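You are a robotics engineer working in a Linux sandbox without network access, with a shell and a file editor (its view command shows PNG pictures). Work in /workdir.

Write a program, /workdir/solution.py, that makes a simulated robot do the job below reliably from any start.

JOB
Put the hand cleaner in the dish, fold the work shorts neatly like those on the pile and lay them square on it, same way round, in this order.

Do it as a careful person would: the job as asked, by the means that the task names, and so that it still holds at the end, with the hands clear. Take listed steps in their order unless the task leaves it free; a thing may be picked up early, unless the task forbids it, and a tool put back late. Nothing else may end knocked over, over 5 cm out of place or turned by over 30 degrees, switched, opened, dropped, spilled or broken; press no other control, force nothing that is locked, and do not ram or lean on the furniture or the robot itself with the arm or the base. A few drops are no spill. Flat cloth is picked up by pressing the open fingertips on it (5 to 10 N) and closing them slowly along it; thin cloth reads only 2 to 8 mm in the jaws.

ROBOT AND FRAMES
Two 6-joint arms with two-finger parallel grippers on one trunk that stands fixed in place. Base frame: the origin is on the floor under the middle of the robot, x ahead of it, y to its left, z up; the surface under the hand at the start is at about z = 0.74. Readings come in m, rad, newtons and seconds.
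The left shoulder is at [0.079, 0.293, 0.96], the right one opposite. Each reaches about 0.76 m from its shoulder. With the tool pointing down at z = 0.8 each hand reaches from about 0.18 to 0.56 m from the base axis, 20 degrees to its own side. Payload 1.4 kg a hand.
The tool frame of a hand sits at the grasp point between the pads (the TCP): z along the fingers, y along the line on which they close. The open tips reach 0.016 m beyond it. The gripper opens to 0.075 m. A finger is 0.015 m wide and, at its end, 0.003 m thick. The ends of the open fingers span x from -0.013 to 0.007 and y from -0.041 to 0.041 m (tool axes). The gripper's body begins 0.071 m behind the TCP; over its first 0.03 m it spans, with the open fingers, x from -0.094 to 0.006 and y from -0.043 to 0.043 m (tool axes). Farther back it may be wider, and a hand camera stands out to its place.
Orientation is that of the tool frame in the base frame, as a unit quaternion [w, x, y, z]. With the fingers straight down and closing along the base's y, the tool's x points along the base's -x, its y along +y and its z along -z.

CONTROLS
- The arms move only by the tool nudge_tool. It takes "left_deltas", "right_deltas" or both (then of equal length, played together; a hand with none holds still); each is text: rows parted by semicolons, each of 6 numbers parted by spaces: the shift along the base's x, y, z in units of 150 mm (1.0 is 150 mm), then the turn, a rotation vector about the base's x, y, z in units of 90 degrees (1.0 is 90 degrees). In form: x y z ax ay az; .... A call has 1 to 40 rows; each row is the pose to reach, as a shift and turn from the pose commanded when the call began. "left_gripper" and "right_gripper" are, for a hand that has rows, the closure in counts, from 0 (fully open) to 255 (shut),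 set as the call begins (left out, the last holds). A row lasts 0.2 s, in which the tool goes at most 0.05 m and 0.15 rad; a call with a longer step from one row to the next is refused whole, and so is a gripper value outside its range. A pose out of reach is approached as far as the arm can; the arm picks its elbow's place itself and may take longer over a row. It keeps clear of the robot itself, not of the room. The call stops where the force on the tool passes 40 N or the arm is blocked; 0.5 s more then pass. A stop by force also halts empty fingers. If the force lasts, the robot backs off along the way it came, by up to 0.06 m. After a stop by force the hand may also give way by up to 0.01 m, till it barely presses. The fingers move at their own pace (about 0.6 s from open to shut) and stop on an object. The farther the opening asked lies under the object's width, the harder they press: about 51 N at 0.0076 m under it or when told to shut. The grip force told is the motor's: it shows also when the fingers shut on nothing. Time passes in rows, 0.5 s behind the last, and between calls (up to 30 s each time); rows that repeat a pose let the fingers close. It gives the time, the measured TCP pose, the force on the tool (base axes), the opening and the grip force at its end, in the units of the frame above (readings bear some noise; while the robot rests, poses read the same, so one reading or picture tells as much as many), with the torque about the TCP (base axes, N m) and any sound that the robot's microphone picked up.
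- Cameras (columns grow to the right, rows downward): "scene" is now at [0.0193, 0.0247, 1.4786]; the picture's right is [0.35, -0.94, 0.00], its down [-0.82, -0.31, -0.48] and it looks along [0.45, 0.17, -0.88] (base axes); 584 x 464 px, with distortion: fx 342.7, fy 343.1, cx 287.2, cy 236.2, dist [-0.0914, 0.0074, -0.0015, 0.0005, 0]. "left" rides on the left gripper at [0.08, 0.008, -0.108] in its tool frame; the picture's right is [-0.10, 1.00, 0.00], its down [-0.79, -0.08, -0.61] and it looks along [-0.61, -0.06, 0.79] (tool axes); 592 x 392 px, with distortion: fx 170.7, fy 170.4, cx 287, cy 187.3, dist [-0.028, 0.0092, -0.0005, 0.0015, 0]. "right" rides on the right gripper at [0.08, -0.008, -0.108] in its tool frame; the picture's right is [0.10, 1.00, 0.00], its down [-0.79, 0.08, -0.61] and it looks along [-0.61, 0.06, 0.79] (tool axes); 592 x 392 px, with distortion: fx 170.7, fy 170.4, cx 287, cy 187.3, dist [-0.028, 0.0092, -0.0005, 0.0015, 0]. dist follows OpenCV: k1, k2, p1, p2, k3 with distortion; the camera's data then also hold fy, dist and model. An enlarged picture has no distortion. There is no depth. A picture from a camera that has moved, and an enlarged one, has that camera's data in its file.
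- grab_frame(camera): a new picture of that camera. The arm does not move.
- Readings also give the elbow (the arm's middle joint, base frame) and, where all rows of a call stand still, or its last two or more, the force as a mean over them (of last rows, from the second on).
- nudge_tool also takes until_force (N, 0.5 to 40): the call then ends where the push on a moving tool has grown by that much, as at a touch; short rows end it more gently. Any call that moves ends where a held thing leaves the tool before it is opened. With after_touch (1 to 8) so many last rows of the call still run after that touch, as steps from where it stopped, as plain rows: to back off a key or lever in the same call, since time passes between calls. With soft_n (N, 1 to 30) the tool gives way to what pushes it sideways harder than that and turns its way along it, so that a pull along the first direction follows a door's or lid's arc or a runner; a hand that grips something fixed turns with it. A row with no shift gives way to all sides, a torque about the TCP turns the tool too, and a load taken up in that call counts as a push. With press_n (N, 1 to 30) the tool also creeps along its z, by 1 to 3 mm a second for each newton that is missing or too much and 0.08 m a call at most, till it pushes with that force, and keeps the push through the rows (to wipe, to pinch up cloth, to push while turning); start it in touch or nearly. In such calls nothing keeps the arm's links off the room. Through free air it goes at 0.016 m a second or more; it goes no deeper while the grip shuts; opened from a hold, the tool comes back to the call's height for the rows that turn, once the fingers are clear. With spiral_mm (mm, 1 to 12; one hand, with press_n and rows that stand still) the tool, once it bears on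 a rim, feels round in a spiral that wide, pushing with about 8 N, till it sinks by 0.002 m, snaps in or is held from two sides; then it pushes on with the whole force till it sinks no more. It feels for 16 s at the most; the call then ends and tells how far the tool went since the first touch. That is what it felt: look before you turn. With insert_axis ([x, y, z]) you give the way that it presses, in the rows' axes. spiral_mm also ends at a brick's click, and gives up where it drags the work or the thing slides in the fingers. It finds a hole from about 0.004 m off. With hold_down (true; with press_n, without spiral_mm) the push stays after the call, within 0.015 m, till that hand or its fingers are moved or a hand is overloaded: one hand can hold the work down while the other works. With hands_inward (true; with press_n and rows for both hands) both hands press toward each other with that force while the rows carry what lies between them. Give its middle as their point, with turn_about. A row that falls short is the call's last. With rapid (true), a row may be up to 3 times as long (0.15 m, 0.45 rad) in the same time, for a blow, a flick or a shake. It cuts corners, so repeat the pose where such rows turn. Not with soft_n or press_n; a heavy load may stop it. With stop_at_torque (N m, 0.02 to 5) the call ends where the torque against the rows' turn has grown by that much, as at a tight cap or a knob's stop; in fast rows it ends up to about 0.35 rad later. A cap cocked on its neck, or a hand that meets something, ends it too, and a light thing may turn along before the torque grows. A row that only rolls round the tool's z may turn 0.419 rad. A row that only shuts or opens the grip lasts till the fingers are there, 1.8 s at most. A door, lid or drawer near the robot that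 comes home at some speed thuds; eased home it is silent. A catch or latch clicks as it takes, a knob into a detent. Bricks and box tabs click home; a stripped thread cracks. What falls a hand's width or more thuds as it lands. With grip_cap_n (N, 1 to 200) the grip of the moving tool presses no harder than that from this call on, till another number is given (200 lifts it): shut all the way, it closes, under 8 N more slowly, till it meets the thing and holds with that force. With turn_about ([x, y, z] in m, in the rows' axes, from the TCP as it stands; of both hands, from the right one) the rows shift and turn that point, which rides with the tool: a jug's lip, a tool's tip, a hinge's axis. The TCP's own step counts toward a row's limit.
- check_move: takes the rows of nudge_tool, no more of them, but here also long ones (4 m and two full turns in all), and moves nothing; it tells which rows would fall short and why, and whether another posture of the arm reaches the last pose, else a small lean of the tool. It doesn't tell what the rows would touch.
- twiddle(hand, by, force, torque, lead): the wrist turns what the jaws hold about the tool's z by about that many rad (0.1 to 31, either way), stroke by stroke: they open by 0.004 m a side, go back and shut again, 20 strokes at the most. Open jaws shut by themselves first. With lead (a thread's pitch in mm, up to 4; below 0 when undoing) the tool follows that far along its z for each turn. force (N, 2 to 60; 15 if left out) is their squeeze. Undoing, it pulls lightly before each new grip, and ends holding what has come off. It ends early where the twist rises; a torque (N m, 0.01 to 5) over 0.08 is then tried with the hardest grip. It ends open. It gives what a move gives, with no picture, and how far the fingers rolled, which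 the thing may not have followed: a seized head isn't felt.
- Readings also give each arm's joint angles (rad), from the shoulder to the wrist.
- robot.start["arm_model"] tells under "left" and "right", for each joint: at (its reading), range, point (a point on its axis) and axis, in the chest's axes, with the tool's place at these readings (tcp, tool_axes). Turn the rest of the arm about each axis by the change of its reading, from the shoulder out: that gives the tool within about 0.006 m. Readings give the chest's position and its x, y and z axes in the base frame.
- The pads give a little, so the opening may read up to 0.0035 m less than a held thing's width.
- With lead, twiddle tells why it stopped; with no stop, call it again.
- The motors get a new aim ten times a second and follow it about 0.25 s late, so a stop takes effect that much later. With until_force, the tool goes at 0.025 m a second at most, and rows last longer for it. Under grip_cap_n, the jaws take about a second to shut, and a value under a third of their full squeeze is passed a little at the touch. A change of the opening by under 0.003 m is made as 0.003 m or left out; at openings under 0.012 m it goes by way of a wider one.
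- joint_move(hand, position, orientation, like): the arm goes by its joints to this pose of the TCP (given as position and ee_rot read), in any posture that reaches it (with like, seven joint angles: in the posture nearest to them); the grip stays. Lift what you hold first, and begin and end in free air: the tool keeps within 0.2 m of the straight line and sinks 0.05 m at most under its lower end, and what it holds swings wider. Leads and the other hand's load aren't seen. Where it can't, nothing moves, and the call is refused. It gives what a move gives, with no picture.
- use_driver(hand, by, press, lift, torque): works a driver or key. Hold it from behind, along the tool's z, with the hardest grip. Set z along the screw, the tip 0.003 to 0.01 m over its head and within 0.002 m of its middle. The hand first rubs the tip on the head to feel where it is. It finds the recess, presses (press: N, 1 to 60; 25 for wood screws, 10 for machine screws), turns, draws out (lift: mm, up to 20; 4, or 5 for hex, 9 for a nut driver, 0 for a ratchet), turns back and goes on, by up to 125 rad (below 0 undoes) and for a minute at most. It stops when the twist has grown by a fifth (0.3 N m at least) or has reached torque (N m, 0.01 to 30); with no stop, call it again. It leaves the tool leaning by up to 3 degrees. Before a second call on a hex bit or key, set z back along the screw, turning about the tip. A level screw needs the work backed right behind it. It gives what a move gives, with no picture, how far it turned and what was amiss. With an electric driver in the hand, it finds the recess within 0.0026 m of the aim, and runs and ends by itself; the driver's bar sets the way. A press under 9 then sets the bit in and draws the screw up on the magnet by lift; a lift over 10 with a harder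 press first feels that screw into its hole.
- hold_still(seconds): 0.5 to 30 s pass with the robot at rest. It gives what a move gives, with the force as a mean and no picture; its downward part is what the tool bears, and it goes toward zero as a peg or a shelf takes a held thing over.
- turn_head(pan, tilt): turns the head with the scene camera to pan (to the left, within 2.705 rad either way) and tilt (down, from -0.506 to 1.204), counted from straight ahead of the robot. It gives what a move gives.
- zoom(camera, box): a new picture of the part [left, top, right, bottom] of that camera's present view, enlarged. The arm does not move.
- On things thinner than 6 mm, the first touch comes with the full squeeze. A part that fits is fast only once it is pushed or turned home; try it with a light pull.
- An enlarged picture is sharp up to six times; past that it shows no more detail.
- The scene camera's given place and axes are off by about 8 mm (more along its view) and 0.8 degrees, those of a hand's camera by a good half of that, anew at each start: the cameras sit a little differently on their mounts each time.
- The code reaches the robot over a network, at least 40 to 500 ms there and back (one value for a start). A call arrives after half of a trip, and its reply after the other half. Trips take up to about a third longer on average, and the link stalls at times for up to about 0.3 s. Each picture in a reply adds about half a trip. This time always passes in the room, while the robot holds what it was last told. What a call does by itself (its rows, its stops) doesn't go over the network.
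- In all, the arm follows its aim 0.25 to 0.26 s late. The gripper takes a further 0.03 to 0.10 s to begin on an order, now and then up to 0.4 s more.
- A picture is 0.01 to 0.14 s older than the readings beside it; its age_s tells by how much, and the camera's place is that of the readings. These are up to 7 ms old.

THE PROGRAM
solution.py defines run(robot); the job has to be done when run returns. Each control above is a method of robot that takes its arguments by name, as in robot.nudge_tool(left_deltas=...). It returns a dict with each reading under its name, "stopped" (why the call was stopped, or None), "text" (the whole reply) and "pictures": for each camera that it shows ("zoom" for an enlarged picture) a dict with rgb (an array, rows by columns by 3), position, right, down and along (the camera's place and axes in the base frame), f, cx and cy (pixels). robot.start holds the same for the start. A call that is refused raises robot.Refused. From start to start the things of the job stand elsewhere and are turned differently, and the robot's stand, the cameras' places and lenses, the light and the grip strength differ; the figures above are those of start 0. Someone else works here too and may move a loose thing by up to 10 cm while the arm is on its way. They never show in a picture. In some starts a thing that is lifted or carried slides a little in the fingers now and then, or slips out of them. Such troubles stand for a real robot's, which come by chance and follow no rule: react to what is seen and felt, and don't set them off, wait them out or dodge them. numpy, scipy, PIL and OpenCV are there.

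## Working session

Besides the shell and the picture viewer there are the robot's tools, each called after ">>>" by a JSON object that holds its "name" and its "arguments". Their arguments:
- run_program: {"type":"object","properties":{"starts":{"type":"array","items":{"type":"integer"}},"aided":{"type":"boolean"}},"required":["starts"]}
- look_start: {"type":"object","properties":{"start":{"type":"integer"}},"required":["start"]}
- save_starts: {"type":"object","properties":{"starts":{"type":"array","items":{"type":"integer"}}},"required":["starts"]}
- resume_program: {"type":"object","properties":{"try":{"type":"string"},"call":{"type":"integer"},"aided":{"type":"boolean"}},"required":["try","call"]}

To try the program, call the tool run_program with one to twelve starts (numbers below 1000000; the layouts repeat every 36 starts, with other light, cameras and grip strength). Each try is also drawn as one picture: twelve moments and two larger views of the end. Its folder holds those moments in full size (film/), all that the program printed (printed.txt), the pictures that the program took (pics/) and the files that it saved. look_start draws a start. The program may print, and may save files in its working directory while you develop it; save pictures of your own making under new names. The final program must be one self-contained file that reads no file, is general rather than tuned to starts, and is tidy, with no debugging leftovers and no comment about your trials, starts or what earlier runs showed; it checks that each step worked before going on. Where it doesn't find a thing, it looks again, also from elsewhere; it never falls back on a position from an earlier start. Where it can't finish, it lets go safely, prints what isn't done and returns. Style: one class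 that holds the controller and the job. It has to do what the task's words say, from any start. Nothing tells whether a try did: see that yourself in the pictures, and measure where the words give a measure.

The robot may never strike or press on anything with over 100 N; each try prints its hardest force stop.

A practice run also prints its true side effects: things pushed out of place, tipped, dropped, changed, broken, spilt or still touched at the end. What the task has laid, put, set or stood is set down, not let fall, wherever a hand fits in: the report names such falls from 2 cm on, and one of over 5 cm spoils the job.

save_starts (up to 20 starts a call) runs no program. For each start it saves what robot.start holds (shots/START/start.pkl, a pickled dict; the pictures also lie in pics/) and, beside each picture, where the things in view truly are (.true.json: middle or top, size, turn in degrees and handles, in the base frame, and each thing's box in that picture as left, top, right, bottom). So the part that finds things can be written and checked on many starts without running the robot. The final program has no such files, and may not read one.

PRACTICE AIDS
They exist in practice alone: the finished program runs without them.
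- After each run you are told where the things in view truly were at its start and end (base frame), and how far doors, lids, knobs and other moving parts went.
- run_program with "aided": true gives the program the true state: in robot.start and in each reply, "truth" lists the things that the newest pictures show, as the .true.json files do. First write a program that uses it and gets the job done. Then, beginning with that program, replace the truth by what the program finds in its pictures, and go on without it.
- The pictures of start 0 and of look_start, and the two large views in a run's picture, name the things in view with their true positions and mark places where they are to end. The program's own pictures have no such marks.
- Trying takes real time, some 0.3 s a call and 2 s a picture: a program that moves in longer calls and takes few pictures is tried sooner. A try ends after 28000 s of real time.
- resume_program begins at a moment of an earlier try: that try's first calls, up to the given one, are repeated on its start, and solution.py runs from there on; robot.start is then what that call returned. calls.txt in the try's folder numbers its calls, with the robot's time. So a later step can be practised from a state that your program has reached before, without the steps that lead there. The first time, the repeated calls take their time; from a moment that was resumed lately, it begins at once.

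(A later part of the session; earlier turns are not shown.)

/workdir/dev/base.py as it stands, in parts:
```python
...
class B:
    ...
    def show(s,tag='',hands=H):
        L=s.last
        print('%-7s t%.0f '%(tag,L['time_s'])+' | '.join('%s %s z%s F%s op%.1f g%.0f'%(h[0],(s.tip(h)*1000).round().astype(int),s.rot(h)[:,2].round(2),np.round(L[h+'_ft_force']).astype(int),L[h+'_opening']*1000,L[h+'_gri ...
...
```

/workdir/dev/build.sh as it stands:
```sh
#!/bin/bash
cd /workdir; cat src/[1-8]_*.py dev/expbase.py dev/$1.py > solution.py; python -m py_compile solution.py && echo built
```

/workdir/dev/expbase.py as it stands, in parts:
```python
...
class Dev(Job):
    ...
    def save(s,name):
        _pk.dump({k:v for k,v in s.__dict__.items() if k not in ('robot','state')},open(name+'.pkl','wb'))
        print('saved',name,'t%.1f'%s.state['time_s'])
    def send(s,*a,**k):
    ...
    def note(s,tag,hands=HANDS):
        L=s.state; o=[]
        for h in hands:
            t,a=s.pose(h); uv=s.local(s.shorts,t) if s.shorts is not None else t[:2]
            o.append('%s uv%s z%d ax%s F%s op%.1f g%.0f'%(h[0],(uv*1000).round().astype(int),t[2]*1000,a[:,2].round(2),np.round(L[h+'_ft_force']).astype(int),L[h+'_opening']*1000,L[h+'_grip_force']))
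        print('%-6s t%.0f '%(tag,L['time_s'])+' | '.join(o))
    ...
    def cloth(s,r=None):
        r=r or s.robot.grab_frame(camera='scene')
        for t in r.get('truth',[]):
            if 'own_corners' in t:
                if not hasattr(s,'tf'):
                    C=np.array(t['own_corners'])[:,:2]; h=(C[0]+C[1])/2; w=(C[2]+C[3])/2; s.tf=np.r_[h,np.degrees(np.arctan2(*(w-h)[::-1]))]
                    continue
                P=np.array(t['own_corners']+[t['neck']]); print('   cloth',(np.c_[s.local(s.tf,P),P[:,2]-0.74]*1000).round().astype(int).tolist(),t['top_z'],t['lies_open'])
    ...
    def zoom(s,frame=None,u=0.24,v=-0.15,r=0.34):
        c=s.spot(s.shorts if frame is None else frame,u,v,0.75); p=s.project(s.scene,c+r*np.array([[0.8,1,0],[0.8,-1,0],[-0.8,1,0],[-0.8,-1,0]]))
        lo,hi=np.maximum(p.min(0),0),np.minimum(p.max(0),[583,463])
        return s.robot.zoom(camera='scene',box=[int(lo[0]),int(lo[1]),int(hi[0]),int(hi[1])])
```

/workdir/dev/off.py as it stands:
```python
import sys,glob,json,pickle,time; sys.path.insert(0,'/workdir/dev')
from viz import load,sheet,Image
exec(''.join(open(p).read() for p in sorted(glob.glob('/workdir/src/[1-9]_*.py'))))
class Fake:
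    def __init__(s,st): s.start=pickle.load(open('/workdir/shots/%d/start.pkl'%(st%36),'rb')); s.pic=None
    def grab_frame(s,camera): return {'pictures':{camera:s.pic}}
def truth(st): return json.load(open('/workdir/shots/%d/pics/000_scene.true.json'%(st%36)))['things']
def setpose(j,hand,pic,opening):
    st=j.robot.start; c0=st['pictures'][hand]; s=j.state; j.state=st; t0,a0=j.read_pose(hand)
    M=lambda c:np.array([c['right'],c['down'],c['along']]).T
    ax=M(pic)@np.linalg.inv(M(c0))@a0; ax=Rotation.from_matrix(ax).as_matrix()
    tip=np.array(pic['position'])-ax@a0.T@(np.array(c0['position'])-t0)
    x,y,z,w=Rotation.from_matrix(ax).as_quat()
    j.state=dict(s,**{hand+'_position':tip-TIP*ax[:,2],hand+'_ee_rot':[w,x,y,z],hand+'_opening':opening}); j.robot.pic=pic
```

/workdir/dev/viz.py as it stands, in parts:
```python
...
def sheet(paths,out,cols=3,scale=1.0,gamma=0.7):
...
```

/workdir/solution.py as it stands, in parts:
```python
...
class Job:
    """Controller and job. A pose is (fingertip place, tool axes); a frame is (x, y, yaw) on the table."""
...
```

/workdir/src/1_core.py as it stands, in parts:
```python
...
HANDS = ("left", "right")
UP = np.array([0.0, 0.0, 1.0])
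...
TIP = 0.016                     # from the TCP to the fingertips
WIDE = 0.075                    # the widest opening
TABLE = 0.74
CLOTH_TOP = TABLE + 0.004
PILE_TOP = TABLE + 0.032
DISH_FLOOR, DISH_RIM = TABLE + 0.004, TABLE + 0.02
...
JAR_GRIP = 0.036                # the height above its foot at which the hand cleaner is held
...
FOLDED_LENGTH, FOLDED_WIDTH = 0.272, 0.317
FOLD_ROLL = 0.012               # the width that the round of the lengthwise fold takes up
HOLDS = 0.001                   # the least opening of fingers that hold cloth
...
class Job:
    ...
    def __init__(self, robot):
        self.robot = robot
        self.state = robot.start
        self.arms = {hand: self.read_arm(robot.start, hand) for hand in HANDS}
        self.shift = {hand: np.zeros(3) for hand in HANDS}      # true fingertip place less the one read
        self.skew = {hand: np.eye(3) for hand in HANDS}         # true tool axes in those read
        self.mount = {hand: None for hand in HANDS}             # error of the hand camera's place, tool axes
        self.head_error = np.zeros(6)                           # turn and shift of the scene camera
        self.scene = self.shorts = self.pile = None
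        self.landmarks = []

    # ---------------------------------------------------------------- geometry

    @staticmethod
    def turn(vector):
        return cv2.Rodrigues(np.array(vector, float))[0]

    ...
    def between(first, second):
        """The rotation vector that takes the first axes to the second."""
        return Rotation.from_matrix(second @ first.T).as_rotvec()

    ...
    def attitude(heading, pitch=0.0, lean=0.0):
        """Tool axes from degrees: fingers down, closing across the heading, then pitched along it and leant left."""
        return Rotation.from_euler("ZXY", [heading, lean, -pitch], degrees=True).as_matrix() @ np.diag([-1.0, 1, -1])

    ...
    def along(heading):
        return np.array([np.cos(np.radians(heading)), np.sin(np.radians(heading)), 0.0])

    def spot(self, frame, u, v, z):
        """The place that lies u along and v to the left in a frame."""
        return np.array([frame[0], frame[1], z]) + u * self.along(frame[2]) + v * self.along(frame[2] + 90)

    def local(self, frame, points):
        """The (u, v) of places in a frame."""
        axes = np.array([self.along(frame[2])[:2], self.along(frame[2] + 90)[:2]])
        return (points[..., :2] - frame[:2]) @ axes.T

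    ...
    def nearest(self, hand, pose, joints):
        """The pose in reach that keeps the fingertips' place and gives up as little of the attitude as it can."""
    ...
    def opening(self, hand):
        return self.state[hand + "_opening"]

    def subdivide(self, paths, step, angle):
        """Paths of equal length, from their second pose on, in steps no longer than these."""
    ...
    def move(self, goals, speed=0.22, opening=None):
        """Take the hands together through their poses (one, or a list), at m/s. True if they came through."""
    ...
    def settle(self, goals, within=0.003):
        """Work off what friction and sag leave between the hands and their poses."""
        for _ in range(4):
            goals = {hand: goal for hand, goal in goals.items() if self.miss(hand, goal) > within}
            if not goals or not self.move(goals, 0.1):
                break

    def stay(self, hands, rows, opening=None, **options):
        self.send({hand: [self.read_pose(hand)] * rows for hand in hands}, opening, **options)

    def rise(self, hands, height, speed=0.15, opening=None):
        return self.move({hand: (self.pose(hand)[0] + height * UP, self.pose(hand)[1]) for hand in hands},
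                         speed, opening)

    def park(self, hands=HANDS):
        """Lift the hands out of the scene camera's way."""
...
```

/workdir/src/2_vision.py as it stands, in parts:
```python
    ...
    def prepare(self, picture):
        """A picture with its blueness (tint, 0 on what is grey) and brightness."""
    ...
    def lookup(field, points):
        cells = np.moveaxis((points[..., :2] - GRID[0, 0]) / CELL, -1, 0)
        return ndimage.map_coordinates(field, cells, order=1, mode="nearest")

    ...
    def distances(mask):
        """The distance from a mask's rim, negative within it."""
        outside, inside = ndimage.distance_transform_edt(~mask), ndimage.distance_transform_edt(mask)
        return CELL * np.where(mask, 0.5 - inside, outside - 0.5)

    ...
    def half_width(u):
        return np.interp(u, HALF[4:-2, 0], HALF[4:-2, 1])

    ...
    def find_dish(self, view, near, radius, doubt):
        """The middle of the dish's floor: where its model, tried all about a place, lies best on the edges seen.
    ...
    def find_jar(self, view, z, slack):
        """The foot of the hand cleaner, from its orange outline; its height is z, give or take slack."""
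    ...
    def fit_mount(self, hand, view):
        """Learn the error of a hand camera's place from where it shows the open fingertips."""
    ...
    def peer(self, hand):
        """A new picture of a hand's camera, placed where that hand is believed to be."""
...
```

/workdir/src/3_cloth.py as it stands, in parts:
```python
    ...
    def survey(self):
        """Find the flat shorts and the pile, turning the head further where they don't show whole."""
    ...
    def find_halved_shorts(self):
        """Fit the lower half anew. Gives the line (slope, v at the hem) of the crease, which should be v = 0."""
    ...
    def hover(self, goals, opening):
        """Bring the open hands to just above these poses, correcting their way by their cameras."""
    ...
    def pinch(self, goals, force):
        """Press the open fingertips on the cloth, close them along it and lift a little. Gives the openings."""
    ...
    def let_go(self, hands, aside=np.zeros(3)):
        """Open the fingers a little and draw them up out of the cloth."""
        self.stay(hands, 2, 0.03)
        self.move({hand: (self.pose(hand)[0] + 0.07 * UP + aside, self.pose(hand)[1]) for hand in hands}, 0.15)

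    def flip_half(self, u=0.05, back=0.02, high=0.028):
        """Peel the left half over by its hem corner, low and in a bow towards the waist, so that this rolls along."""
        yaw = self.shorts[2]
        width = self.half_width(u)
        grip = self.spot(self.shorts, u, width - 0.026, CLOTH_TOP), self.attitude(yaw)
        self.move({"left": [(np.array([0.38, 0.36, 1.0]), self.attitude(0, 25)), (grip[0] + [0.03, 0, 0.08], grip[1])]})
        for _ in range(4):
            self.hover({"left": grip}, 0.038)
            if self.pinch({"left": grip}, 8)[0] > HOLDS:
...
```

```bash
cd /workdir; cat > src/4_jar.py <<'E'

    # ------------------------------------------------------------ hand cleaner

    def jar_and_dish(self):
        """The hand cleaner's foot and the dish's floor in the last scene picture, each None if it doesn't show."""
        foot = self.find_jar(self.scene, PILE_TOP, 1e-4)
        if foot is not None and self.lookup(self.distances(self.pile_mask), foot[None])[0] > -0.005:
            foot = self.find_jar(self.scene, DISH_FLOOR, 1e-4)
        dish = self.find_dish(self.scene, self.spot(self.pile, 0.38, -0.03, DISH_FLOOR), 0.27, 0.001)
        return foot, None if dish is None else dish[:3]

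    def take_jar(self, foot, pitch):
        """Grip the hand cleaner from above and behind, led by the hand's camera, and lift it off."""
        gap = 0.06
        self.move({"right": (np.array([0.38, -0.31, 1.02]), self.attitude(0, 30))}, opening=WIDE)
        for _ in range(8):
            bearing, distance = self.bearing("right", foot)
            axes = self.attitude(bearing - np.interp(distance, [0.24, 0.38], [55, 0]), pitch)
            goal = {"right": (foot + (JAR_GRIP + 0.8 * gap) * UP + (TIP - 0.003 - gap) * axes[:, 2], axes)}
            self.move(goal, 0.2 if gap > 0.05 else 0.08)
            self.settle(goal, 0.003 + 0.1 * gap)
            expected, foot = foot, self.find_jar(self.peer("right"), foot[2], 0.03)
            if foot is None:
                return False
            if np.linalg.norm(foot - expected) > 0.014 + 0.4 * gap:
                gap = 0.06
                self.rise(["right"], 0.04)
            elif gap:
                gap = 0.035 if gap > 0.05 else 0
            else:
                self.stay(["right"], 3, 0.0)
                self.rise(["right"], 0.025, 0.08)
                return self.holds_jar()
        return False

    def holds_jar(self):
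        return 0.04 < self.opening("right") < 0.062

    def carry_jar(self, goal, axes, held, speed):
        """Take the hand cleaner's foot to a place in short legs, which keep the arm's sag small."""
        tip, start = self.pose("right")
        for pose in self.subdivide({"right": [(tip, start), (goal - axes @ held, axes)]}, 0.13, 1)["right"]:
            self.move({"right": pose}, speed)
            if not self.holds_jar():
                return False
        self.settle({"right": pose}, 0.004)
        return self.holds_jar()

    def jar_in_hand(self, view):
        """The held hand cleaner's foot from the fingertips, in tool axes."""
        tip, axes = self.pose("right")
        foot = self.find_jar(view, tip[2] - 0.025, 0.05)
        return axes.T @ (tip * 0 - 0.025 * UP if foot is None else foot - tip)

    def stand_jar(self, dish, pitch):
        """Carry the hand cleaner low to the dish, aim anew by the hand's camera and set it on the dish's floor."""
        held = self.jar_in_hand(self.peer("right"))
        for _ in range(4):
            bearing, distance = self.bearing("right", dish)
            axes = self.attitude(bearing, pitch)
            short = np.interp(distance, [0.68, 0.71], [0, 0.006]) * self.along(bearing)
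            if not self.carry_jar(dish - short + 0.055 * UP, axes, held, 0.12):
                return False
            view, tip = self.peer("right"), self.pose("right")[0]
            held, seen = self.jar_in_hand(view), self.find_dish(view, dish, 0.11, 0.012)
            print("   dish seen", seen, self.dish_report[1], held)
            if seen is None:
                return False
            expected, dish = dish, tip + self.turn(-seen[3:] * [1, 1, 0]) @ (seen[:3] - tip)
            if np.linalg.norm(dish - expected) > 0.035:
                continue
            if not self.carry_jar(dish - short + 0.028 * UP, axes, held, 0.06):
                return False
            for _ in range(2):
                self.move({"right": (dish - short - 0.005 * UP - axes @ held, axes)}, 0.04)
                tip, reached = self.pose("right")
                height = (tip + reached @ held - dish)[2]
                print("   height", height)
                if height < 0.001:
                    break
            if height < 0.011:
                return True
            self.rise(["right"], 0.03)
        return False

    def put_jar_in_dish(self):
        for _ in range(5):
            foot, dish = self.jar_and_dish()
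            print("   jar, dish", foot, dish)
            if foot is None or dish is None:
                return False
            if np.linalg.norm(foot - dish) < 0.016:
                return True
            pitch = np.interp(self.bearing("right", dish)[1], [0.52, 0.6, 0.66, 0.71], [25, 35, 48, 58])
            if self.take_jar(foot, min(pitch, 50)):
                self.stand_jar(dish, pitch)
            self.stay(["right"], 3, 0.07)
            tip, axes = self.pose("right")
            self.move({"right": (tip + 0.05 * UP - 0.05 * axes[:, 2], axes)}, 0.1)
            self.park()
            if not self.survey():
                return False
        return False
E
python - <<'E'
s=open('/workdir/src/3_cloth.py').read()
a=s.index('    def flip_half(')
s=s[:a]+'''    def flip_half(self, u=0.05, back=0.02):
        """Peel the left half over by its hem corner, low and in a bow towards the waist, so that this rolls along."""
        yaw = self.shorts[2]
        width = self.half_width(u)
        grip = self.spot(self.shorts, u, width - 0.026, CLOTH_TOP), self.attitude(yaw)
        self.move({"left": [(np.array([0.38, 0.36, 1.0]), self.attitude(0, 25)), (grip[0] + [0.03, 0, 0.08], grip[1])]})
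        for _ in range(4):
            self.hover({"left": grip}, 0.038)
            if self.pinch({"left": grip}, 8)[0] > HOLDS:
                break
        else:
            return False

        def carry(u, v, z, lean):
            place = self.spot(self.shorts, u, v, z)
            return place, self.attitude(yaw, np.interp(place[0], [0.2, 0.28], [-28, 0]), lean)

        bow = [carry(u + 0.1 * np.sin(angle), (width - 0.026) * np.cos(angle), TABLE + 0.017 + 0.075 * np.sin(angle),
                     min(30, 38 * angle)) for angle in np.radians([30, 45, 60, 90, 120, 140])]
        self.move({"left": bow}, 0.15)
        # Pinched in both plies, the hem unrolls beyond the fingers when let go; in one ply it trails them.
        end = width - (0.04 if self.opening("left") > 0.0024 else 0.012)
        self.move({"left": [carry(u + 0.015, -end, TABLE + 0.04, 30), carry(u - back, -end, TABLE + 0.028, 30)]}, 0.1)
        self.note("laid", ["left"])
        held = self.opening("left") > HOLDS
        self.let_go(["left"], np.array([0.02, -0.02, 0]))
        self.park()
        return held

    def level_grip(self, hand, place, yaw):
        """Heading from the yaw and pitch, as near upright as reach allows, with which a hand closes along the yaw."""
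        def cost(choice):
            axes = self.attitude(yaw + choice[0], choice[1])
            reached = self.nearest(hand, (place, axes), np.array([0, 0.5, 1.4, 1.0, 1.57, 0]))[0][1]
            return (10 * np.degrees(np.linalg.norm(self.between(axes, reached))) + 1.5 * abs(abs(choice[0]) - 90)
                    + abs(choice[1]) + 25 * (choice[0] > 0))

        return min([(heading, pitch) for heading in (-90, -80, -70, 80, 90) for pitch in range(-20, 31, 10)], key=cost)

    def take_up(self, opening=WIDE, force=12, u=FOLD_AT, left=-0.045, right=-0.25):
        """Pinch the halved shorts with both hands where they are to be folded across, and lift them till they hang."""
        places = {"left": self.spot(self.shorts, u, left, CLOTH_TOP + 0.006),
                  "right": self.spot(self.shorts, u, right, CLOTH_TOP + 0.006)}
        heading, pitch = self.level_grip("right", places["right"], self.shorts[2])
        print("   right grip", heading, pitch)
        self.headings = {"left": -90, "right": heading}
        grips = {"left": (places["left"], self.attitude(self.shorts[2] - 90, 10)),
                 "right": (places["right"], self.attitude(self.shorts[2] + heading, pitch))}
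        self.move({"left": [(np.array([0.38, 0.33, 1.0]), self.attitude(-10, 25)), (grips["left"][0] + [0, 0.02, 0.12], grips["left"][1])],
                   "right": [(np.array([0.38, -0.29, 1.0]), self.attitude(10, 25)), (grips["right"][0] + [0, -0.02, 0.12], grips["right"][1])]})
        self.hover(grips, opening)
        self.note("hover")
        openings = self.pinch(grips, force)
        self.note("pinched")
        self.grips = {hand: self.local(self.shorts, self.pose(hand)[0]) for hand in HANDS}
        return openings

    def span(self, frame, u, z, shift=0.0):
        """Poses for both hands that hold the fold across a frame."""
        poses = {}
        for hand in HANDS:
            place = self.spot(frame, u, self.grips[hand][1] + shift, z)
            pitch = np.interp(self.bearing(hand, place)[1], [0.42, 0.5, 0.6, 0.7], [10, 18, 36, 55]) if hand == "left" else 0
            poses[hand] = place, self.attitude(frame[2] + self.headings[hand], pitch, np.interp(place[0], [0.2, 0.235], [20, 0]) * np.sign(self.headings[hand]))
        return poses

    def lay(self, path=((0.29, 1.05), (0.285, 1.02), (0.22, 0.95), (0.15, 0.88), (0.085, 0.82), (0.036, 0.787))):
        u = np.mean([grip[0] for grip in self.grips.values()])
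        for z in (0.9, 1.05):
            self.move(self.span(self.shorts, u, z), 0.15)
        self.note("hung")
        start, end = self.spot(self.shorts, u, 0, 0), self.spot(self.pile, path[0][0], FOLD_ROLL, 0)
        for share in (0.4, 0.75, 1):
            frame = np.r_[(start + share * (end - start))[:2], self.shorts[2] + share * (self.pile[2] - self.shorts[2])]
            self.move(self.span(frame, 0, 1.05), 0.15)
        for u, z in path:
            goal = self.span(self.pile, u, z, FOLD_ROLL)
            self.move(goal, 0.1)
            if u in (path[0][0], path[-1][0]):
                self.settle(goal, 0.005)
                self.note("u%d" % (u * 1000))
'''
open('/workdir/src/3_cloth.py','w').write(s)
s=open('/workdir/src/1_core.py').read()
s=s.replace("FOLD_ROLL = ","FOLD_AT = 0.21                  # how far from the hem the shorts are folded across\nFOLD_ROLL = ")
s=s.replace('''        self.landmarks = []
''','''        self.landmarks = []
        for hand in HANDS:
            self.fit_mount(hand, self.prepare(robot.start["pictures"][hand]))
''')
open('/workdir/src/1_core.py','w').write(s)
s=open('/workdir/dev/expbase.py').read()
s=s.replace("t,a=s.pose(h); uv=s.local(s.shorts,t) if s.shorts is not None else t[:2]","t,a=s.pose(h); uv=s.local(s.pile if tag[0]=='u' else s.shorts,t) if s.shorts is not None else t[:2]")
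s=s.replace("print('saved',name,'t%.1f'%s.state['time_s'])","print('saved',name,'call',s.robot.n)")
s+='''    def result(s):
        r=s.robot.grab_frame(camera='scene'); T=r.get('truth',[])
        c=[t for t in T if 'own_corners' in t]
        if c and hasattr(s,'pf'):
            t=c[0]; P=np.array(t['own_corners']+[t['neck']]); print('   RESULT',(np.c_[s.local(s.pf,P),P[:,2]-0.772]*1000).round().astype(int).tolist(),'mid',(s.local(s.pf,np.array(t['centre']))*1000).round(),{k:v for k,v in t.items() if k in('size','top_z','yaw','lies_open')})
        s.zoom(s.pile,0.14,-0.16,0.26)
    def truepile(s):
        pl=max([t for t in s.robot.grab_frame(camera='scene').get('truth',[]) if t['name'].startswith('folded')],key=lambda t:t['centre'][2]); f=np.r_[pl['centre'][:2],pl['yaw']+90]; s.pf=np.r_[s.spot(f,-0.139,0.158,0)[:2],f[2]]
class Count:
    def __init__(s,r,n=0): s.r=r; s.start=r.start; s.Refused=r.Refused; s.n=n
    def __getattr__(s,k):
        f=getattr(s.r,k)
        def g(**kw):
            s.n+=1; return f(**kw)
        return g
np.set_printoptions(precision=3,suppress=True)
'''
open('/workdir/dev/expbase.py','w').write(s)
E
cat > dev/e4.py <<'E'
def run(robot):
    s=Dev(Count(robot)); s.cloth(robot.start); s.survey()
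    print('jar',s.put_jar_in_dish()); s.truepile(); s.save('jar')
    s.flip_half(); c=s.find_halved_shorts(); print('crease',(np.polyval(c,[0,0.2,0.48])*1000).round()); s.cloth(s.zoom()); s.save('half')
    s.take_up(); s.save('held'); s.lay(); s.save('laid')
    s.stay(HANDS,2,0.03); s.rise(HANDS,0.08)
    s.move({'left':(np.array([0.38,0.1,0.95]),s.attitude(-50,20)),'right':(s.pose('right')[0]+[0.1,0.03,0.08],s.attitude(0.5*s.headings['right'],10))}); s.park(); s.result()
E
dev/build.sh e4
```

```text
built
```

>>> {"name": "run_program", "arguments": {"starts": [4,17,31,35], "aided": true}}

```text
start 4: the program ran to its end; ended at 144 s after 86 calls; force stops 0; side effects: none; picture: runs/027_start4/film.png
truly, at the start (base frame, m): hand cleaner middle [0.424, -0.208, 0.798], turned -90.0 degrees; dish top [0.695, -0.129, 0.744], turned -79.0 degrees; blue work shorts middle [0.515, 0.355, 0.743], its own corners (two of the hem, then the upper outer ends) [[0.259, 0.657, 0.746], [0.297, 0.024, 0.746], [0.768, 0.171, 0.747], [0.744, 0.563, 0.751]], the middle of its top edge [0.757, 0.369, 0.742], 100% lying open; folded blue shorts middle [0.428, -0.252, 0.764], turned -89.0 degrees; folded blue shorts middle [0.409, -0.255, 0.748], turned -92.0 degrees; dish middle [0.695, -0.129, 0.75], turned -79.0 degrees
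truly, at the end (base frame, m): hand cleaner middle [0.692, -0.127, 0.77], turned -88.0 degrees; dish top [0.695, -0.129, 0.744], turned -79.0 degrees; blue work shorts middle [0.399, -0.192, 0.787], its own corners (two of the hem, then the upper outer ends) [[0.46, -0.299, 0.773], [0.489, -0.353, 0.774], [0.535, -0.248, 0.776], [0.525, -0.214, 0.796]], the middle of its top edge [0.536, -0.061, 0.761], 27% lying open; folded blue shorts middle [0.428, -0.252, 0.764], turned -89.0 degrees
   jar, dish [ 0.441 -0.209  0.744] [ 0.695 -0.117  0.744]
   dish seen [ 0.696 -0.122  0.753  0.028 -0.016  1.747] 0.8023661796690298 [0.031 0.001 0.008]
   height 0.020537467535219345
   height -0.0023205557952105105
   jar, dish [ 0.695 -0.117  0.744] [ 0.696 -0.118  0.744]
jar True
saved jar call 32
   locate left True [-0.8 -1.8 -1.3] [-7 12  2] 1.00 291 shift [-7 12  2]
shut   t63 l uv[ 56 293] z744 ax[ 0.01  0.03 -1.  ] F[-3 -3 11] op2.4 g8
again  t64 l uv[ 56 293] z744 ax[ 0.01  0.03 -1.  ] F[-3 -4 11] op1.8 g53
laid   t73 l uv[  37 -303] z771 ax[-0.    0.47 -0.88] F[ 4 -1  0] op1.8 g53
crease [ 7. 11. 15.]
   cloth [[-9, -300, 19], [-9, -343, 2], [465, -199, 5], [451, -168, 18], [447, -1, 3]] 0.776 0.52
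saved half call 51
   right grip -80 -20
   locate left True [-2.4 -3.   0.7] [-5 -4  5] 0.95 244 shift [-11   8   7]
   locate right True [-2.2  1.9  2.3] [-3 -2 -2] 0.99 237 shift [-3 -2 -2]
hover  t91 l uv[212 -45] z763 ax[ 0.02 -0.17 -0.99] F[-4  1  1] op75.0 g0 | r uv[ 210 -249] z766 ax[-0.09  0.33 -0.94] F[-1  1  1] op75.0 g0
shut   t100 l uv[223 -44] z748 ax[ 0.07 -0.15 -0.99] F[-6  0 14] op9.2 g53 | r uv[ 228 -223] z748 ax[-0.07  0.47 -0.88] F[-2 -1 13] op7.0 g20
again  t101 l uv[223 -44] z748 ax[ 0.06 -0.15 -0.99] F[-5  0 15] op9.2 g53 | r uv[ 229 -222] z748 ax[-0.07  0.47 -0.88] F[ 1  0 13] op6.1 g42
pinched t103 l uv[222 -44] z750 ax[ 0.06 -0.15 -0.99] F[2 0 2] op9.2 g53 | r uv[ 226 -224] z751 ax[-0.05  0.48 -0.88] F[10  6  4] op6.1 g43
saved held call 62
hung   t107 l uv[224 -42] z1047 ax[ 0.27 -0.17 -0.95] F[-6  0 -8] op8.7 g53 | r uv[ 218 -231] z1034 ax[ 0.41  0.33 -0.85] F[9 9 4] op6.1 g42
u290   t122 l uv[288 -34] z1048 ax[ 0.36 -0.89 -0.3 ] F[ 6 -9 -2] op8.5 g53 | r uv[ 290 -207] z1050 ax[ 0.42  0.03 -0.91] F[-3  5 -1] op6.0 g42
u36    t135 l uv[ 36 -32] z791 ax[ 0.01 -0.3  -0.95] F[0 6 5] op8.5 g52 | r uv[  40 -213] z787 ax[ 0.01 -0.01 -1.  ] F[ 2 -2  6] op5.8 g41
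saved laid call 80
   RESULT [[169, -206, 1], [197, -260, 2], [245, -156, 4], [236, -122, 24], [249, 31, -11]] mid [110. -97.] {'top_z': 0.824, 'lies_open': 0.27}

start 17: the program ran to its end; ended at 126 s after 79 calls; force stops 0; side effects: none; picture: runs/027_start17/film.png
truly, at the start (base frame, m): hand cleaner middle [0.374, -0.354, 0.798], turned -91.0 degrees; dish top [0.623, -0.23, 0.744], turned -93.0 degrees; blue work shorts middle [0.468, 0.14, 0.743], its own corners (two of the hem, then the upper outer ends) [[0.214, 0.444, 0.746], [0.247, -0.189, 0.746], [0.72, -0.046, 0.747], [0.699, 0.347, 0.751]], the middle of its top edge [0.71, 0.152, 0.742], 100% lying open; folded blue shorts middle [0.378, -0.398, 0.764], turned -90.0 degrees; folded blue shorts middle [0.358, -0.4, 0.748], turned -92.0 degrees
truly, at the end (base frame, m): hand cleaner middle [0.623, -0.23, 0.77], turned -54.0 degrees; dish top [0.623, -0.23, 0.744], turned -93.0 degrees; blue work shorts middle [0.356, -0.353, 0.784], its own corners (two of the hem, then the upper outer ends) [[0.453, -0.457, 0.773], [0.488, -0.427, 0.774], [0.503, -0.427, 0.774], [0.499, -0.434, 0.79]], the middle of its top edge [0.504, -0.243, 0.791], 29% lying open; folded blue shorts middle [0.377, -0.398, 0.764], turned -90.0 degrees; folded blue shorts middle [0.358, -0.4, 0.748], turned -92.0 degrees
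   jar, dish [ 0.415 -0.361  0.744] [ 0.65  -0.218  0.744]
   dish seen [ 0.631 -0.227  0.739 -0.007  0.024 -1.65 ] 0.7621942736061138 [ 0.023 -0.002  0.011]
   height 0.016397140780994857
   height 0.00023804439040697734
   jar, dish [ 0.651 -0.22   0.744] [ 0.649 -0.218  0.744]
jar True
saved jar call 28
   locate left True [-0.2 -1.3  2. ] [11 11  1] 0.98 234 shift [11 11  1]
shut   t50 l uv[ 50 284] z742 ax[-0.   -0.01 -1.  ] F[ 2  0 11] op3.4 g21
again  t51 l uv[ 50 284] z742 ax[-0.   -0.01 -1.  ] F[ 2 -1 12] op2.5 g59
laid   t61 l uv[  39 -302] z773 ax[ 0.25 -0.01 -0.97] F[ 4 -4  1] op2.2 g59
crease [12.  4. -6.]
   cloth [[17, -320, 34], [-9, -322, 2], [469, -199, 3], [459, -201, 16], [459, -23, 32]] 0.779 0.52
saved half call 45
   right grip -90 0
   locate left True [-0.8 -0.9 -0.4] [ 7 -3  6] 0.86 265 shift [18  8  7]
   locate right False [ 4.2  2.8 -1.5] [13  0  2] 0.68 222 shift [0 0 0]
hover  t77 l uv[209 -46] z763 ax[ 0.02 -0.17 -0.98] F[-4  3  2] op75.0 g0 | r uv[ 212 -248] z765 ax[ 0.  0. -1.] F[2 1 2] op74.9 g0
shut   t83 l uv[217 -49] z748 ax[ 0.06 -0.17 -0.98] F[-1  0 13] op9.9 g58 | r uv[ 220 -240] z739 ax[ 0.01  0.05 -1.  ] F[-4 -2 13] op9.4 g59
pinched t84 l uv[215 -49] z750 ax[ 0.05 -0.17 -0.98] F[-1  0  4] op9.8 g58 | r uv[ 219 -241] z742 ax[ 0.01  0.05 -1.  ] F[1 0 2] op9.2 g60
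saved held call 54
hung   t88 l uv[218 -48] z1049 ax[ 0.19 -0.31 -0.93] F[-5  4 -7] op9.7 g56 | r uv[ 221 -243] z1046 ax[ 0.25  0.09 -0.97] F[-5  0 -6] op8.5 g56
u290   t104 l uv[286 -39] z1051 ax[ 0.33 -0.94 -0.08] F[  5 -10  -2] op7.8 g46 | r uv[ 283 -224] z1048 ax[ 0.35 -0.   -0.94] F[-5  8 -2] op8.8 g57
u36    t116 l uv[ 38 -41] z792 ax[ 0.02 -0.65 -0.76] F[ 9 -6  7] op8.1 g48 | r uv[  36 -230] z787 ax[ 0.   -0.01 -1.  ] F[ 0 -2  3] op8.0 g52
saved laid call 73
   RESULT [[214, -217, 1], [249, -187, 2], [264, -187, 2], [260, -194, 18], [265, -3, 19]] mid [ 117. -113.] {'top_z': 0.824, 'lies_open': 0.29}

start 31: the program crashed; ended at 36 s after 30 calls; force stops 0; side effects: none; picture: runs/027_start31/film.png
truly, at the start (base frame, m): hand cleaner middle [0.326, -0.234, 0.798], turned -95.0 degrees; dish top [0.62, -0.064, 0.744], turned -123.0 degrees; blue work shorts middle [0.421, 0.344, 0.743], its own corners (two of the hem, then the upper outer ends) [[0.154, 0.637, 0.746], [0.214, 0.006, 0.746], [0.68, 0.169, 0.747], [0.643, 0.56, 0.751]], the middle of its top edge [0.662, 0.367, 0.742], 100% lying open; folded blue shorts middle [0.326, -0.278, 0.764], turned -94.0 degrees; folded blue shorts middle [0.306, -0.274, 0.748], turned -96.0 degrees; dish middle [0.62, -0.064, 0.75], turned -123.0 degrees
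truly, at the end (base frame, m): hand cleaner middle [0.618, -0.065, 0.77], turned -43.0 degrees; dish top [0.62, -0.064, 0.744], turned -123.0 degrees; blue work shorts middle [0.421, 0.344, 0.743], its own corners (two of the hem, then the upper outer ends) [[0.154, 0.637, 0.746], [0.214, 0.006, 0.746], [0.68, 0.169, 0.747], [0.643, 0.56, 0.751]], the middle of its top edge [0.662, 0.367, 0.742], 100% lying open
   jar, dish [ 0.357 -0.241  0.744] [ 0.638 -0.056  0.744]
   dish seen [ 0.62  -0.069  0.732  0.012  0.06  -2.152] 0.8392603909695986 [0.021 0.    0.014]
   height 0.01914455356095135
   height 0.0017495643038316633
   jar, dish [ 0.639 -0.055  0.744] [ 0.639 -0.056  0.744]
jar True
Traceback (most recent call last):
  File "solution.py", line 838, in run
    print('jar',s.put_jar_in_dish()); s.truepile(); s.save('jar')
                                      ~~~~~~~~~~^^
  File "solution.py", line 827, in truepile
    pl=max([t for t in s.robot.grab_frame(camera='scene').get('truth',[]) if t['name'].startswith('folded')],key=lambda t:t['centre'][2]); f=np.r_[pl['centre'][:2],pl['yaw']+90]; s.pf=np.r_[s.spot(f,-0.139,0.158,0)[:2],f[2]]
ValueError: max() iterable argument is empty

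start 35: the program crashed; ended at 46 s after 29 calls; force stops 0; side effects: none; picture: runs/027_start35/film.png
truly, at the start (base frame, m): hand cleaner middle [0.429, -0.266, 0.798], turned -93.0 degrees; dish top [0.758, -0.185, 0.744], turned -57.0 degrees; blue work shorts middle [0.518, 0.24, 0.743], its own corners (two of the hem, then the upper outer ends) [[0.264, 0.544, 0.746], [0.297, -0.089, 0.746], [0.77, 0.054, 0.747], [0.749, 0.446, 0.751]], the middle of its top edge [0.76, 0.252, 0.742], 100% lying open; folded blue shorts middle [0.431, -0.309, 0.764], turned -92.0 degrees; folded blue shorts middle [0.411, -0.308, 0.748], turned -94.0 degrees
truly, at the end (base frame, m): hand cleaner middle [0.757, -0.186, 0.77], turned -92.0 degrees; dish top [0.758, -0.185, 0.744], turned -57.0 degrees; blue work shorts middle [0.518, 0.24, 0.743], its own corners (two of the hem, then the upper outer ends) [[0.264, 0.544, 0.746], [0.297, -0.089, 0.746], [0.77, 0.054, 0.747], [0.749, 0.446, 0.751]], the middle of its top edge [0.76, 0.252, 0.742], 100% lying open
   jar, dish [ 0.455 -0.289  0.744] [ 0.77  -0.202  0.744]
   dish seen [ 0.761 -0.182  0.741 -0.031  0.003 -0.995] 0.8121566609290655 [ 0.034 -0.    -0.004]
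   height 0.011584287831831186
   height 0.005063987838852646
   jar, dish [ 0.771 -0.202  0.744] [ 0.772 -0.202  0.744]
jar True
Traceback (most recent call last):
  File "solution.py", line 838, in run
    print('jar',s.put_jar_in_dish()); s.truepile(); s.save('jar')
                                      ~~~~~~~~~~^^
  File "solution.py", line 827, in truepile
    pl=max([t for t in s.robot.grab_frame(camera='scene').get('truth',[]) if t['name'].startswith('folded')],key=lambda t:t['centre'][2]); f=np.r_[pl['centre'][:2],pl['yaw']+90]; s.pf=np.r_[s.spot(f,-0.139,0.158,0)[:2],f[2]]
ValueError: max() iterable argument is empty
```

```bash
cd /workdir; python - <<'E'
import sys,glob; sys.path.insert(0,'/workdir/dev')
from viz import *
ps=[]
for s in (4,17): ps+=sorted(glob.glob('/workdir/runs/027_start%d/pics/*zoom.png'%s))
sheet(ps,'pics/a.png',2,0.8)
E
```

```text
(no output)
```

View /workdir/pics/a.png

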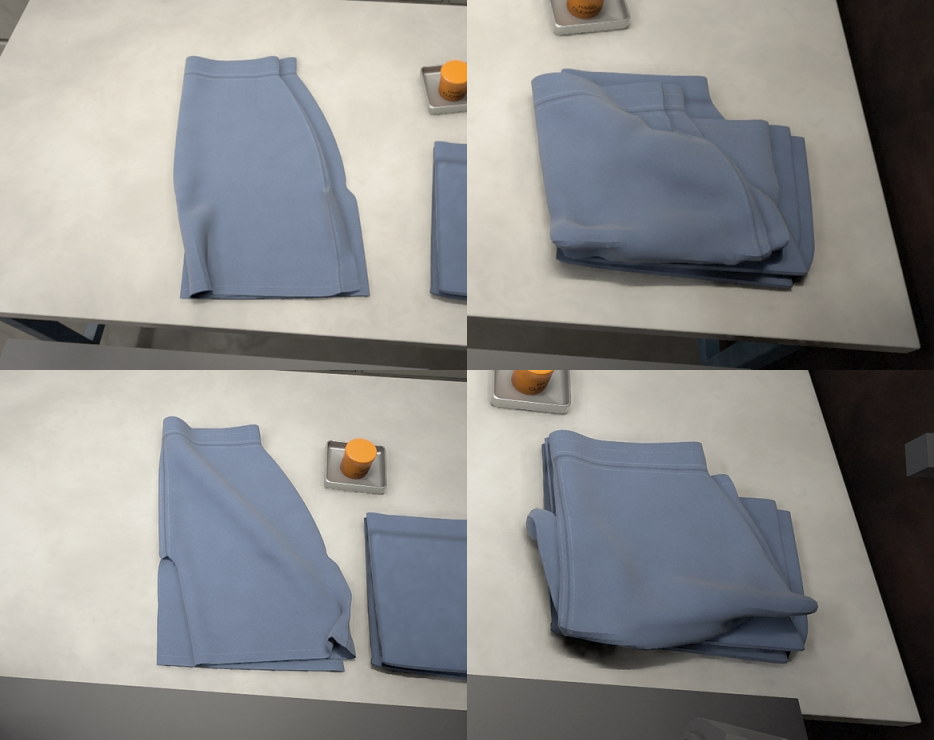

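```bash
cd /workdir; ls runs/027_start17/film; python - <<'E'
import sys,glob; sys.path.insert(0,'/workdir/dev')
from viz import *
ps=sorted(glob.glob('/workdir/runs/027_start17/film/*.png'))
ims=[np.array(Image.open(p).convert('RGB')) for p in ps]; print([i.shape for i in ims][:2])
sheet([ (255*(i[60:400,150:584]/255.)**0.7).astype(np.uint8) for i in ims[6:12]],'pics/a.png',3,1.0)
E
```

```text
00_0s.png
01_11s.png
02_23s.png
03_35s.png
04_41s.png
05_58s.png
06_69s.png
07_80s.png
08_92s.png
09_109s.png
10_125s.png
11_126s.png
[(400, 640, 3), (400, 640, 3)]
```

View /workdir/pics/a.png

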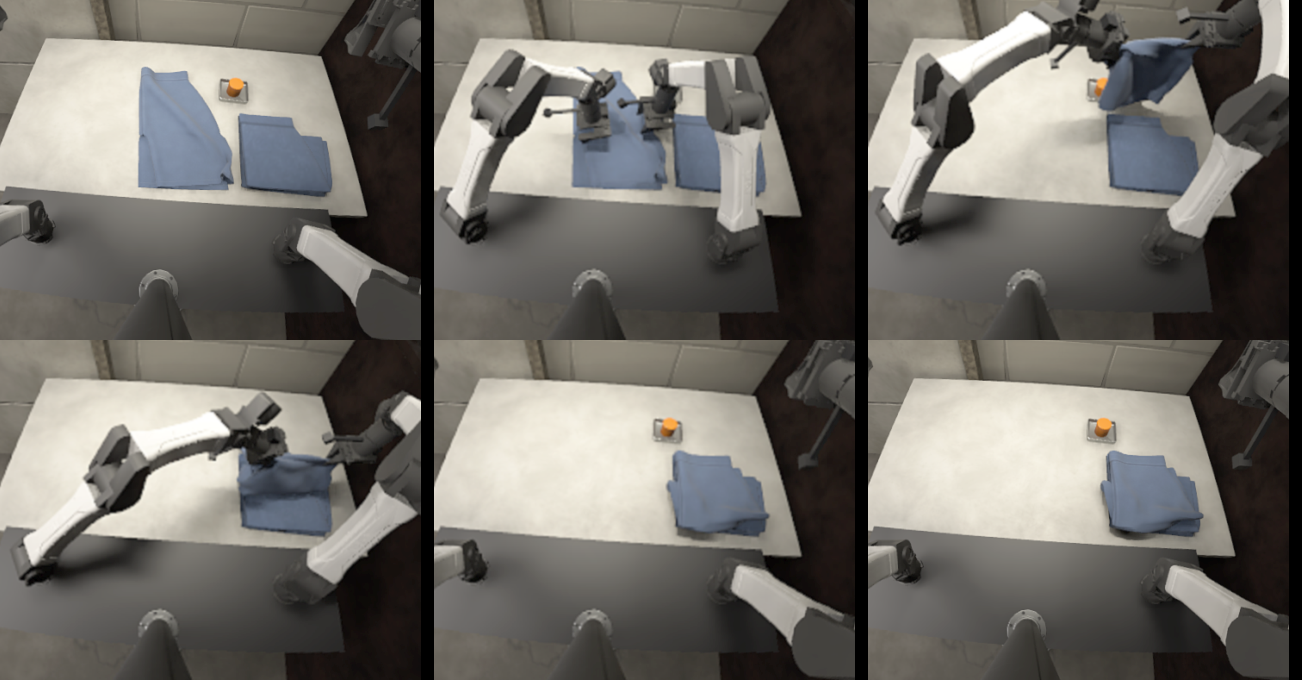

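```bash
cd /workdir/dev; cat > k4.py <<'E'
from off import *
def err(j,h,p,hd,pi,le=0):
    q=np.array([-0.8 if h=='left' else 0,0.5,1.4,1.0,1.57,0]); A=j.attitude(hd,pi,le)
    pose,q=j.nearest(h,(p,A),q); pose,q=j.nearest(h,(p,A),q)
    return np.degrees(np.linalg.norm(j.between(pose[1],A)))
j=Job(Fake(0)); print(j.attitude(-90,20,40).round(2))
for st in (17,28,35,25,15,2,4,31,32,8):
    j=Job(Fake(st)); T=truth(st)
    pl=[t for t in T if t['name'].startswith('folded')]; pl=max(pl,key=lambda t:t['centre'][2]); f=np.r_[pl['centre'][:2],pl['yaw']+90]; pf=np.r_[j.spot(f,-0.139,0.158,0)[:2],f[2]]
    s='%2d '%st
    for u,z in ((0.26,1.04),(0.25,0.99),(0.18,0.91),(0.12,0.84),(0.06,0.79)):
        p=j.spot(pf,u,-0.025,z); o='none'
        for pi in range(0,60,5):
            L=[le for le in (0,15,30,45,60,75) if err(j,'left',p,pf[2]-90,pi,le)<1]
            if L: o='%2d/%2d'%(pi,L[0]); break
        s+=' d%.2f %s |'%(j.bearing('left',p)[1],o)
    p=j.spot(pf,0.26,-0.255,1.04)
    print(s,[int(err(j,'right',p,pf[2]-90,0,le)) for le in (0,30,45,60)],[int(err(j,'right',p,pf[2]+90,0,-le)) for le in (0,30,45,60)])
E
python k4.py
```

```text
[[ 0.22  0.77  0.6 ]
 [ 0.94 -0.   -0.34]
 [-0.26  0.64 -0.72]]
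17  d0.72 35/75 | d0.71 25/75 | d0.67 15/75 | d0.64 15/60 | d0.61 15/60 | [21, 0, 0, 0] [16, 0, 0, 0]
28  d0.70 30/75 | d0.70 25/75 | d0.66 15/75 | d0.63 15/60 | d0.61 15/60 | [20, 0, 0, 0] [15, 0, 0, 0]
35  d0.69 15/75 | d0.68 10/75 | d0.63  0/75 | d0.59  0/60 | d0.56  0/45 | [27, 0, 0, 0] [19, 0, 0, 0]
25  d0.67 15/75 | d0.67 10/75 | d0.63  5/75 | d0.59  0/75 | d0.57  5/60 | [28, 0, 0, 0] [18, 0, 0, 0]
15  d0.67 20/75 | d0.67 15/75 | d0.63 10/75 | d0.60 10/60 | d0.58 10/60 | [15, 0, 0, 0] [12, 0, 0, 0]
 2  d0.67 15/75 | d0.66 10/75 | d0.62  5/75 | d0.59  5/75 | d0.56  5/75 | [18, 0, 0, 0] [15, 0, 0, 0]
 4  d0.64  0/75 | d0.63  0/75 | d0.58  0/60 | d0.54  0/30 | d0.51  0/15 | [21, 0, 0, 0] [19, 0, 0, 0]
31  d0.60  0/75 | d0.60  0/60 | d0.55  0/45 | d0.51  0/30 | d0.48  0/15 | [12, 0, 0, 0] [11, 0, 0, 0]
32  d0.58  0/75 | d0.57  0/60 | d0.53  0/45 | d0.50  0/30 | d0.48  0/ 0 | [12, 0, 0, 0] [10, 0, 0, 0]
 8  d0.62  0/75 | d0.62  0/75 | d0.57  0/60 | d0.54  0/45 | d0.51  0/30 | [16, 0, 0, 0] [14, 0, 0, 0]
```

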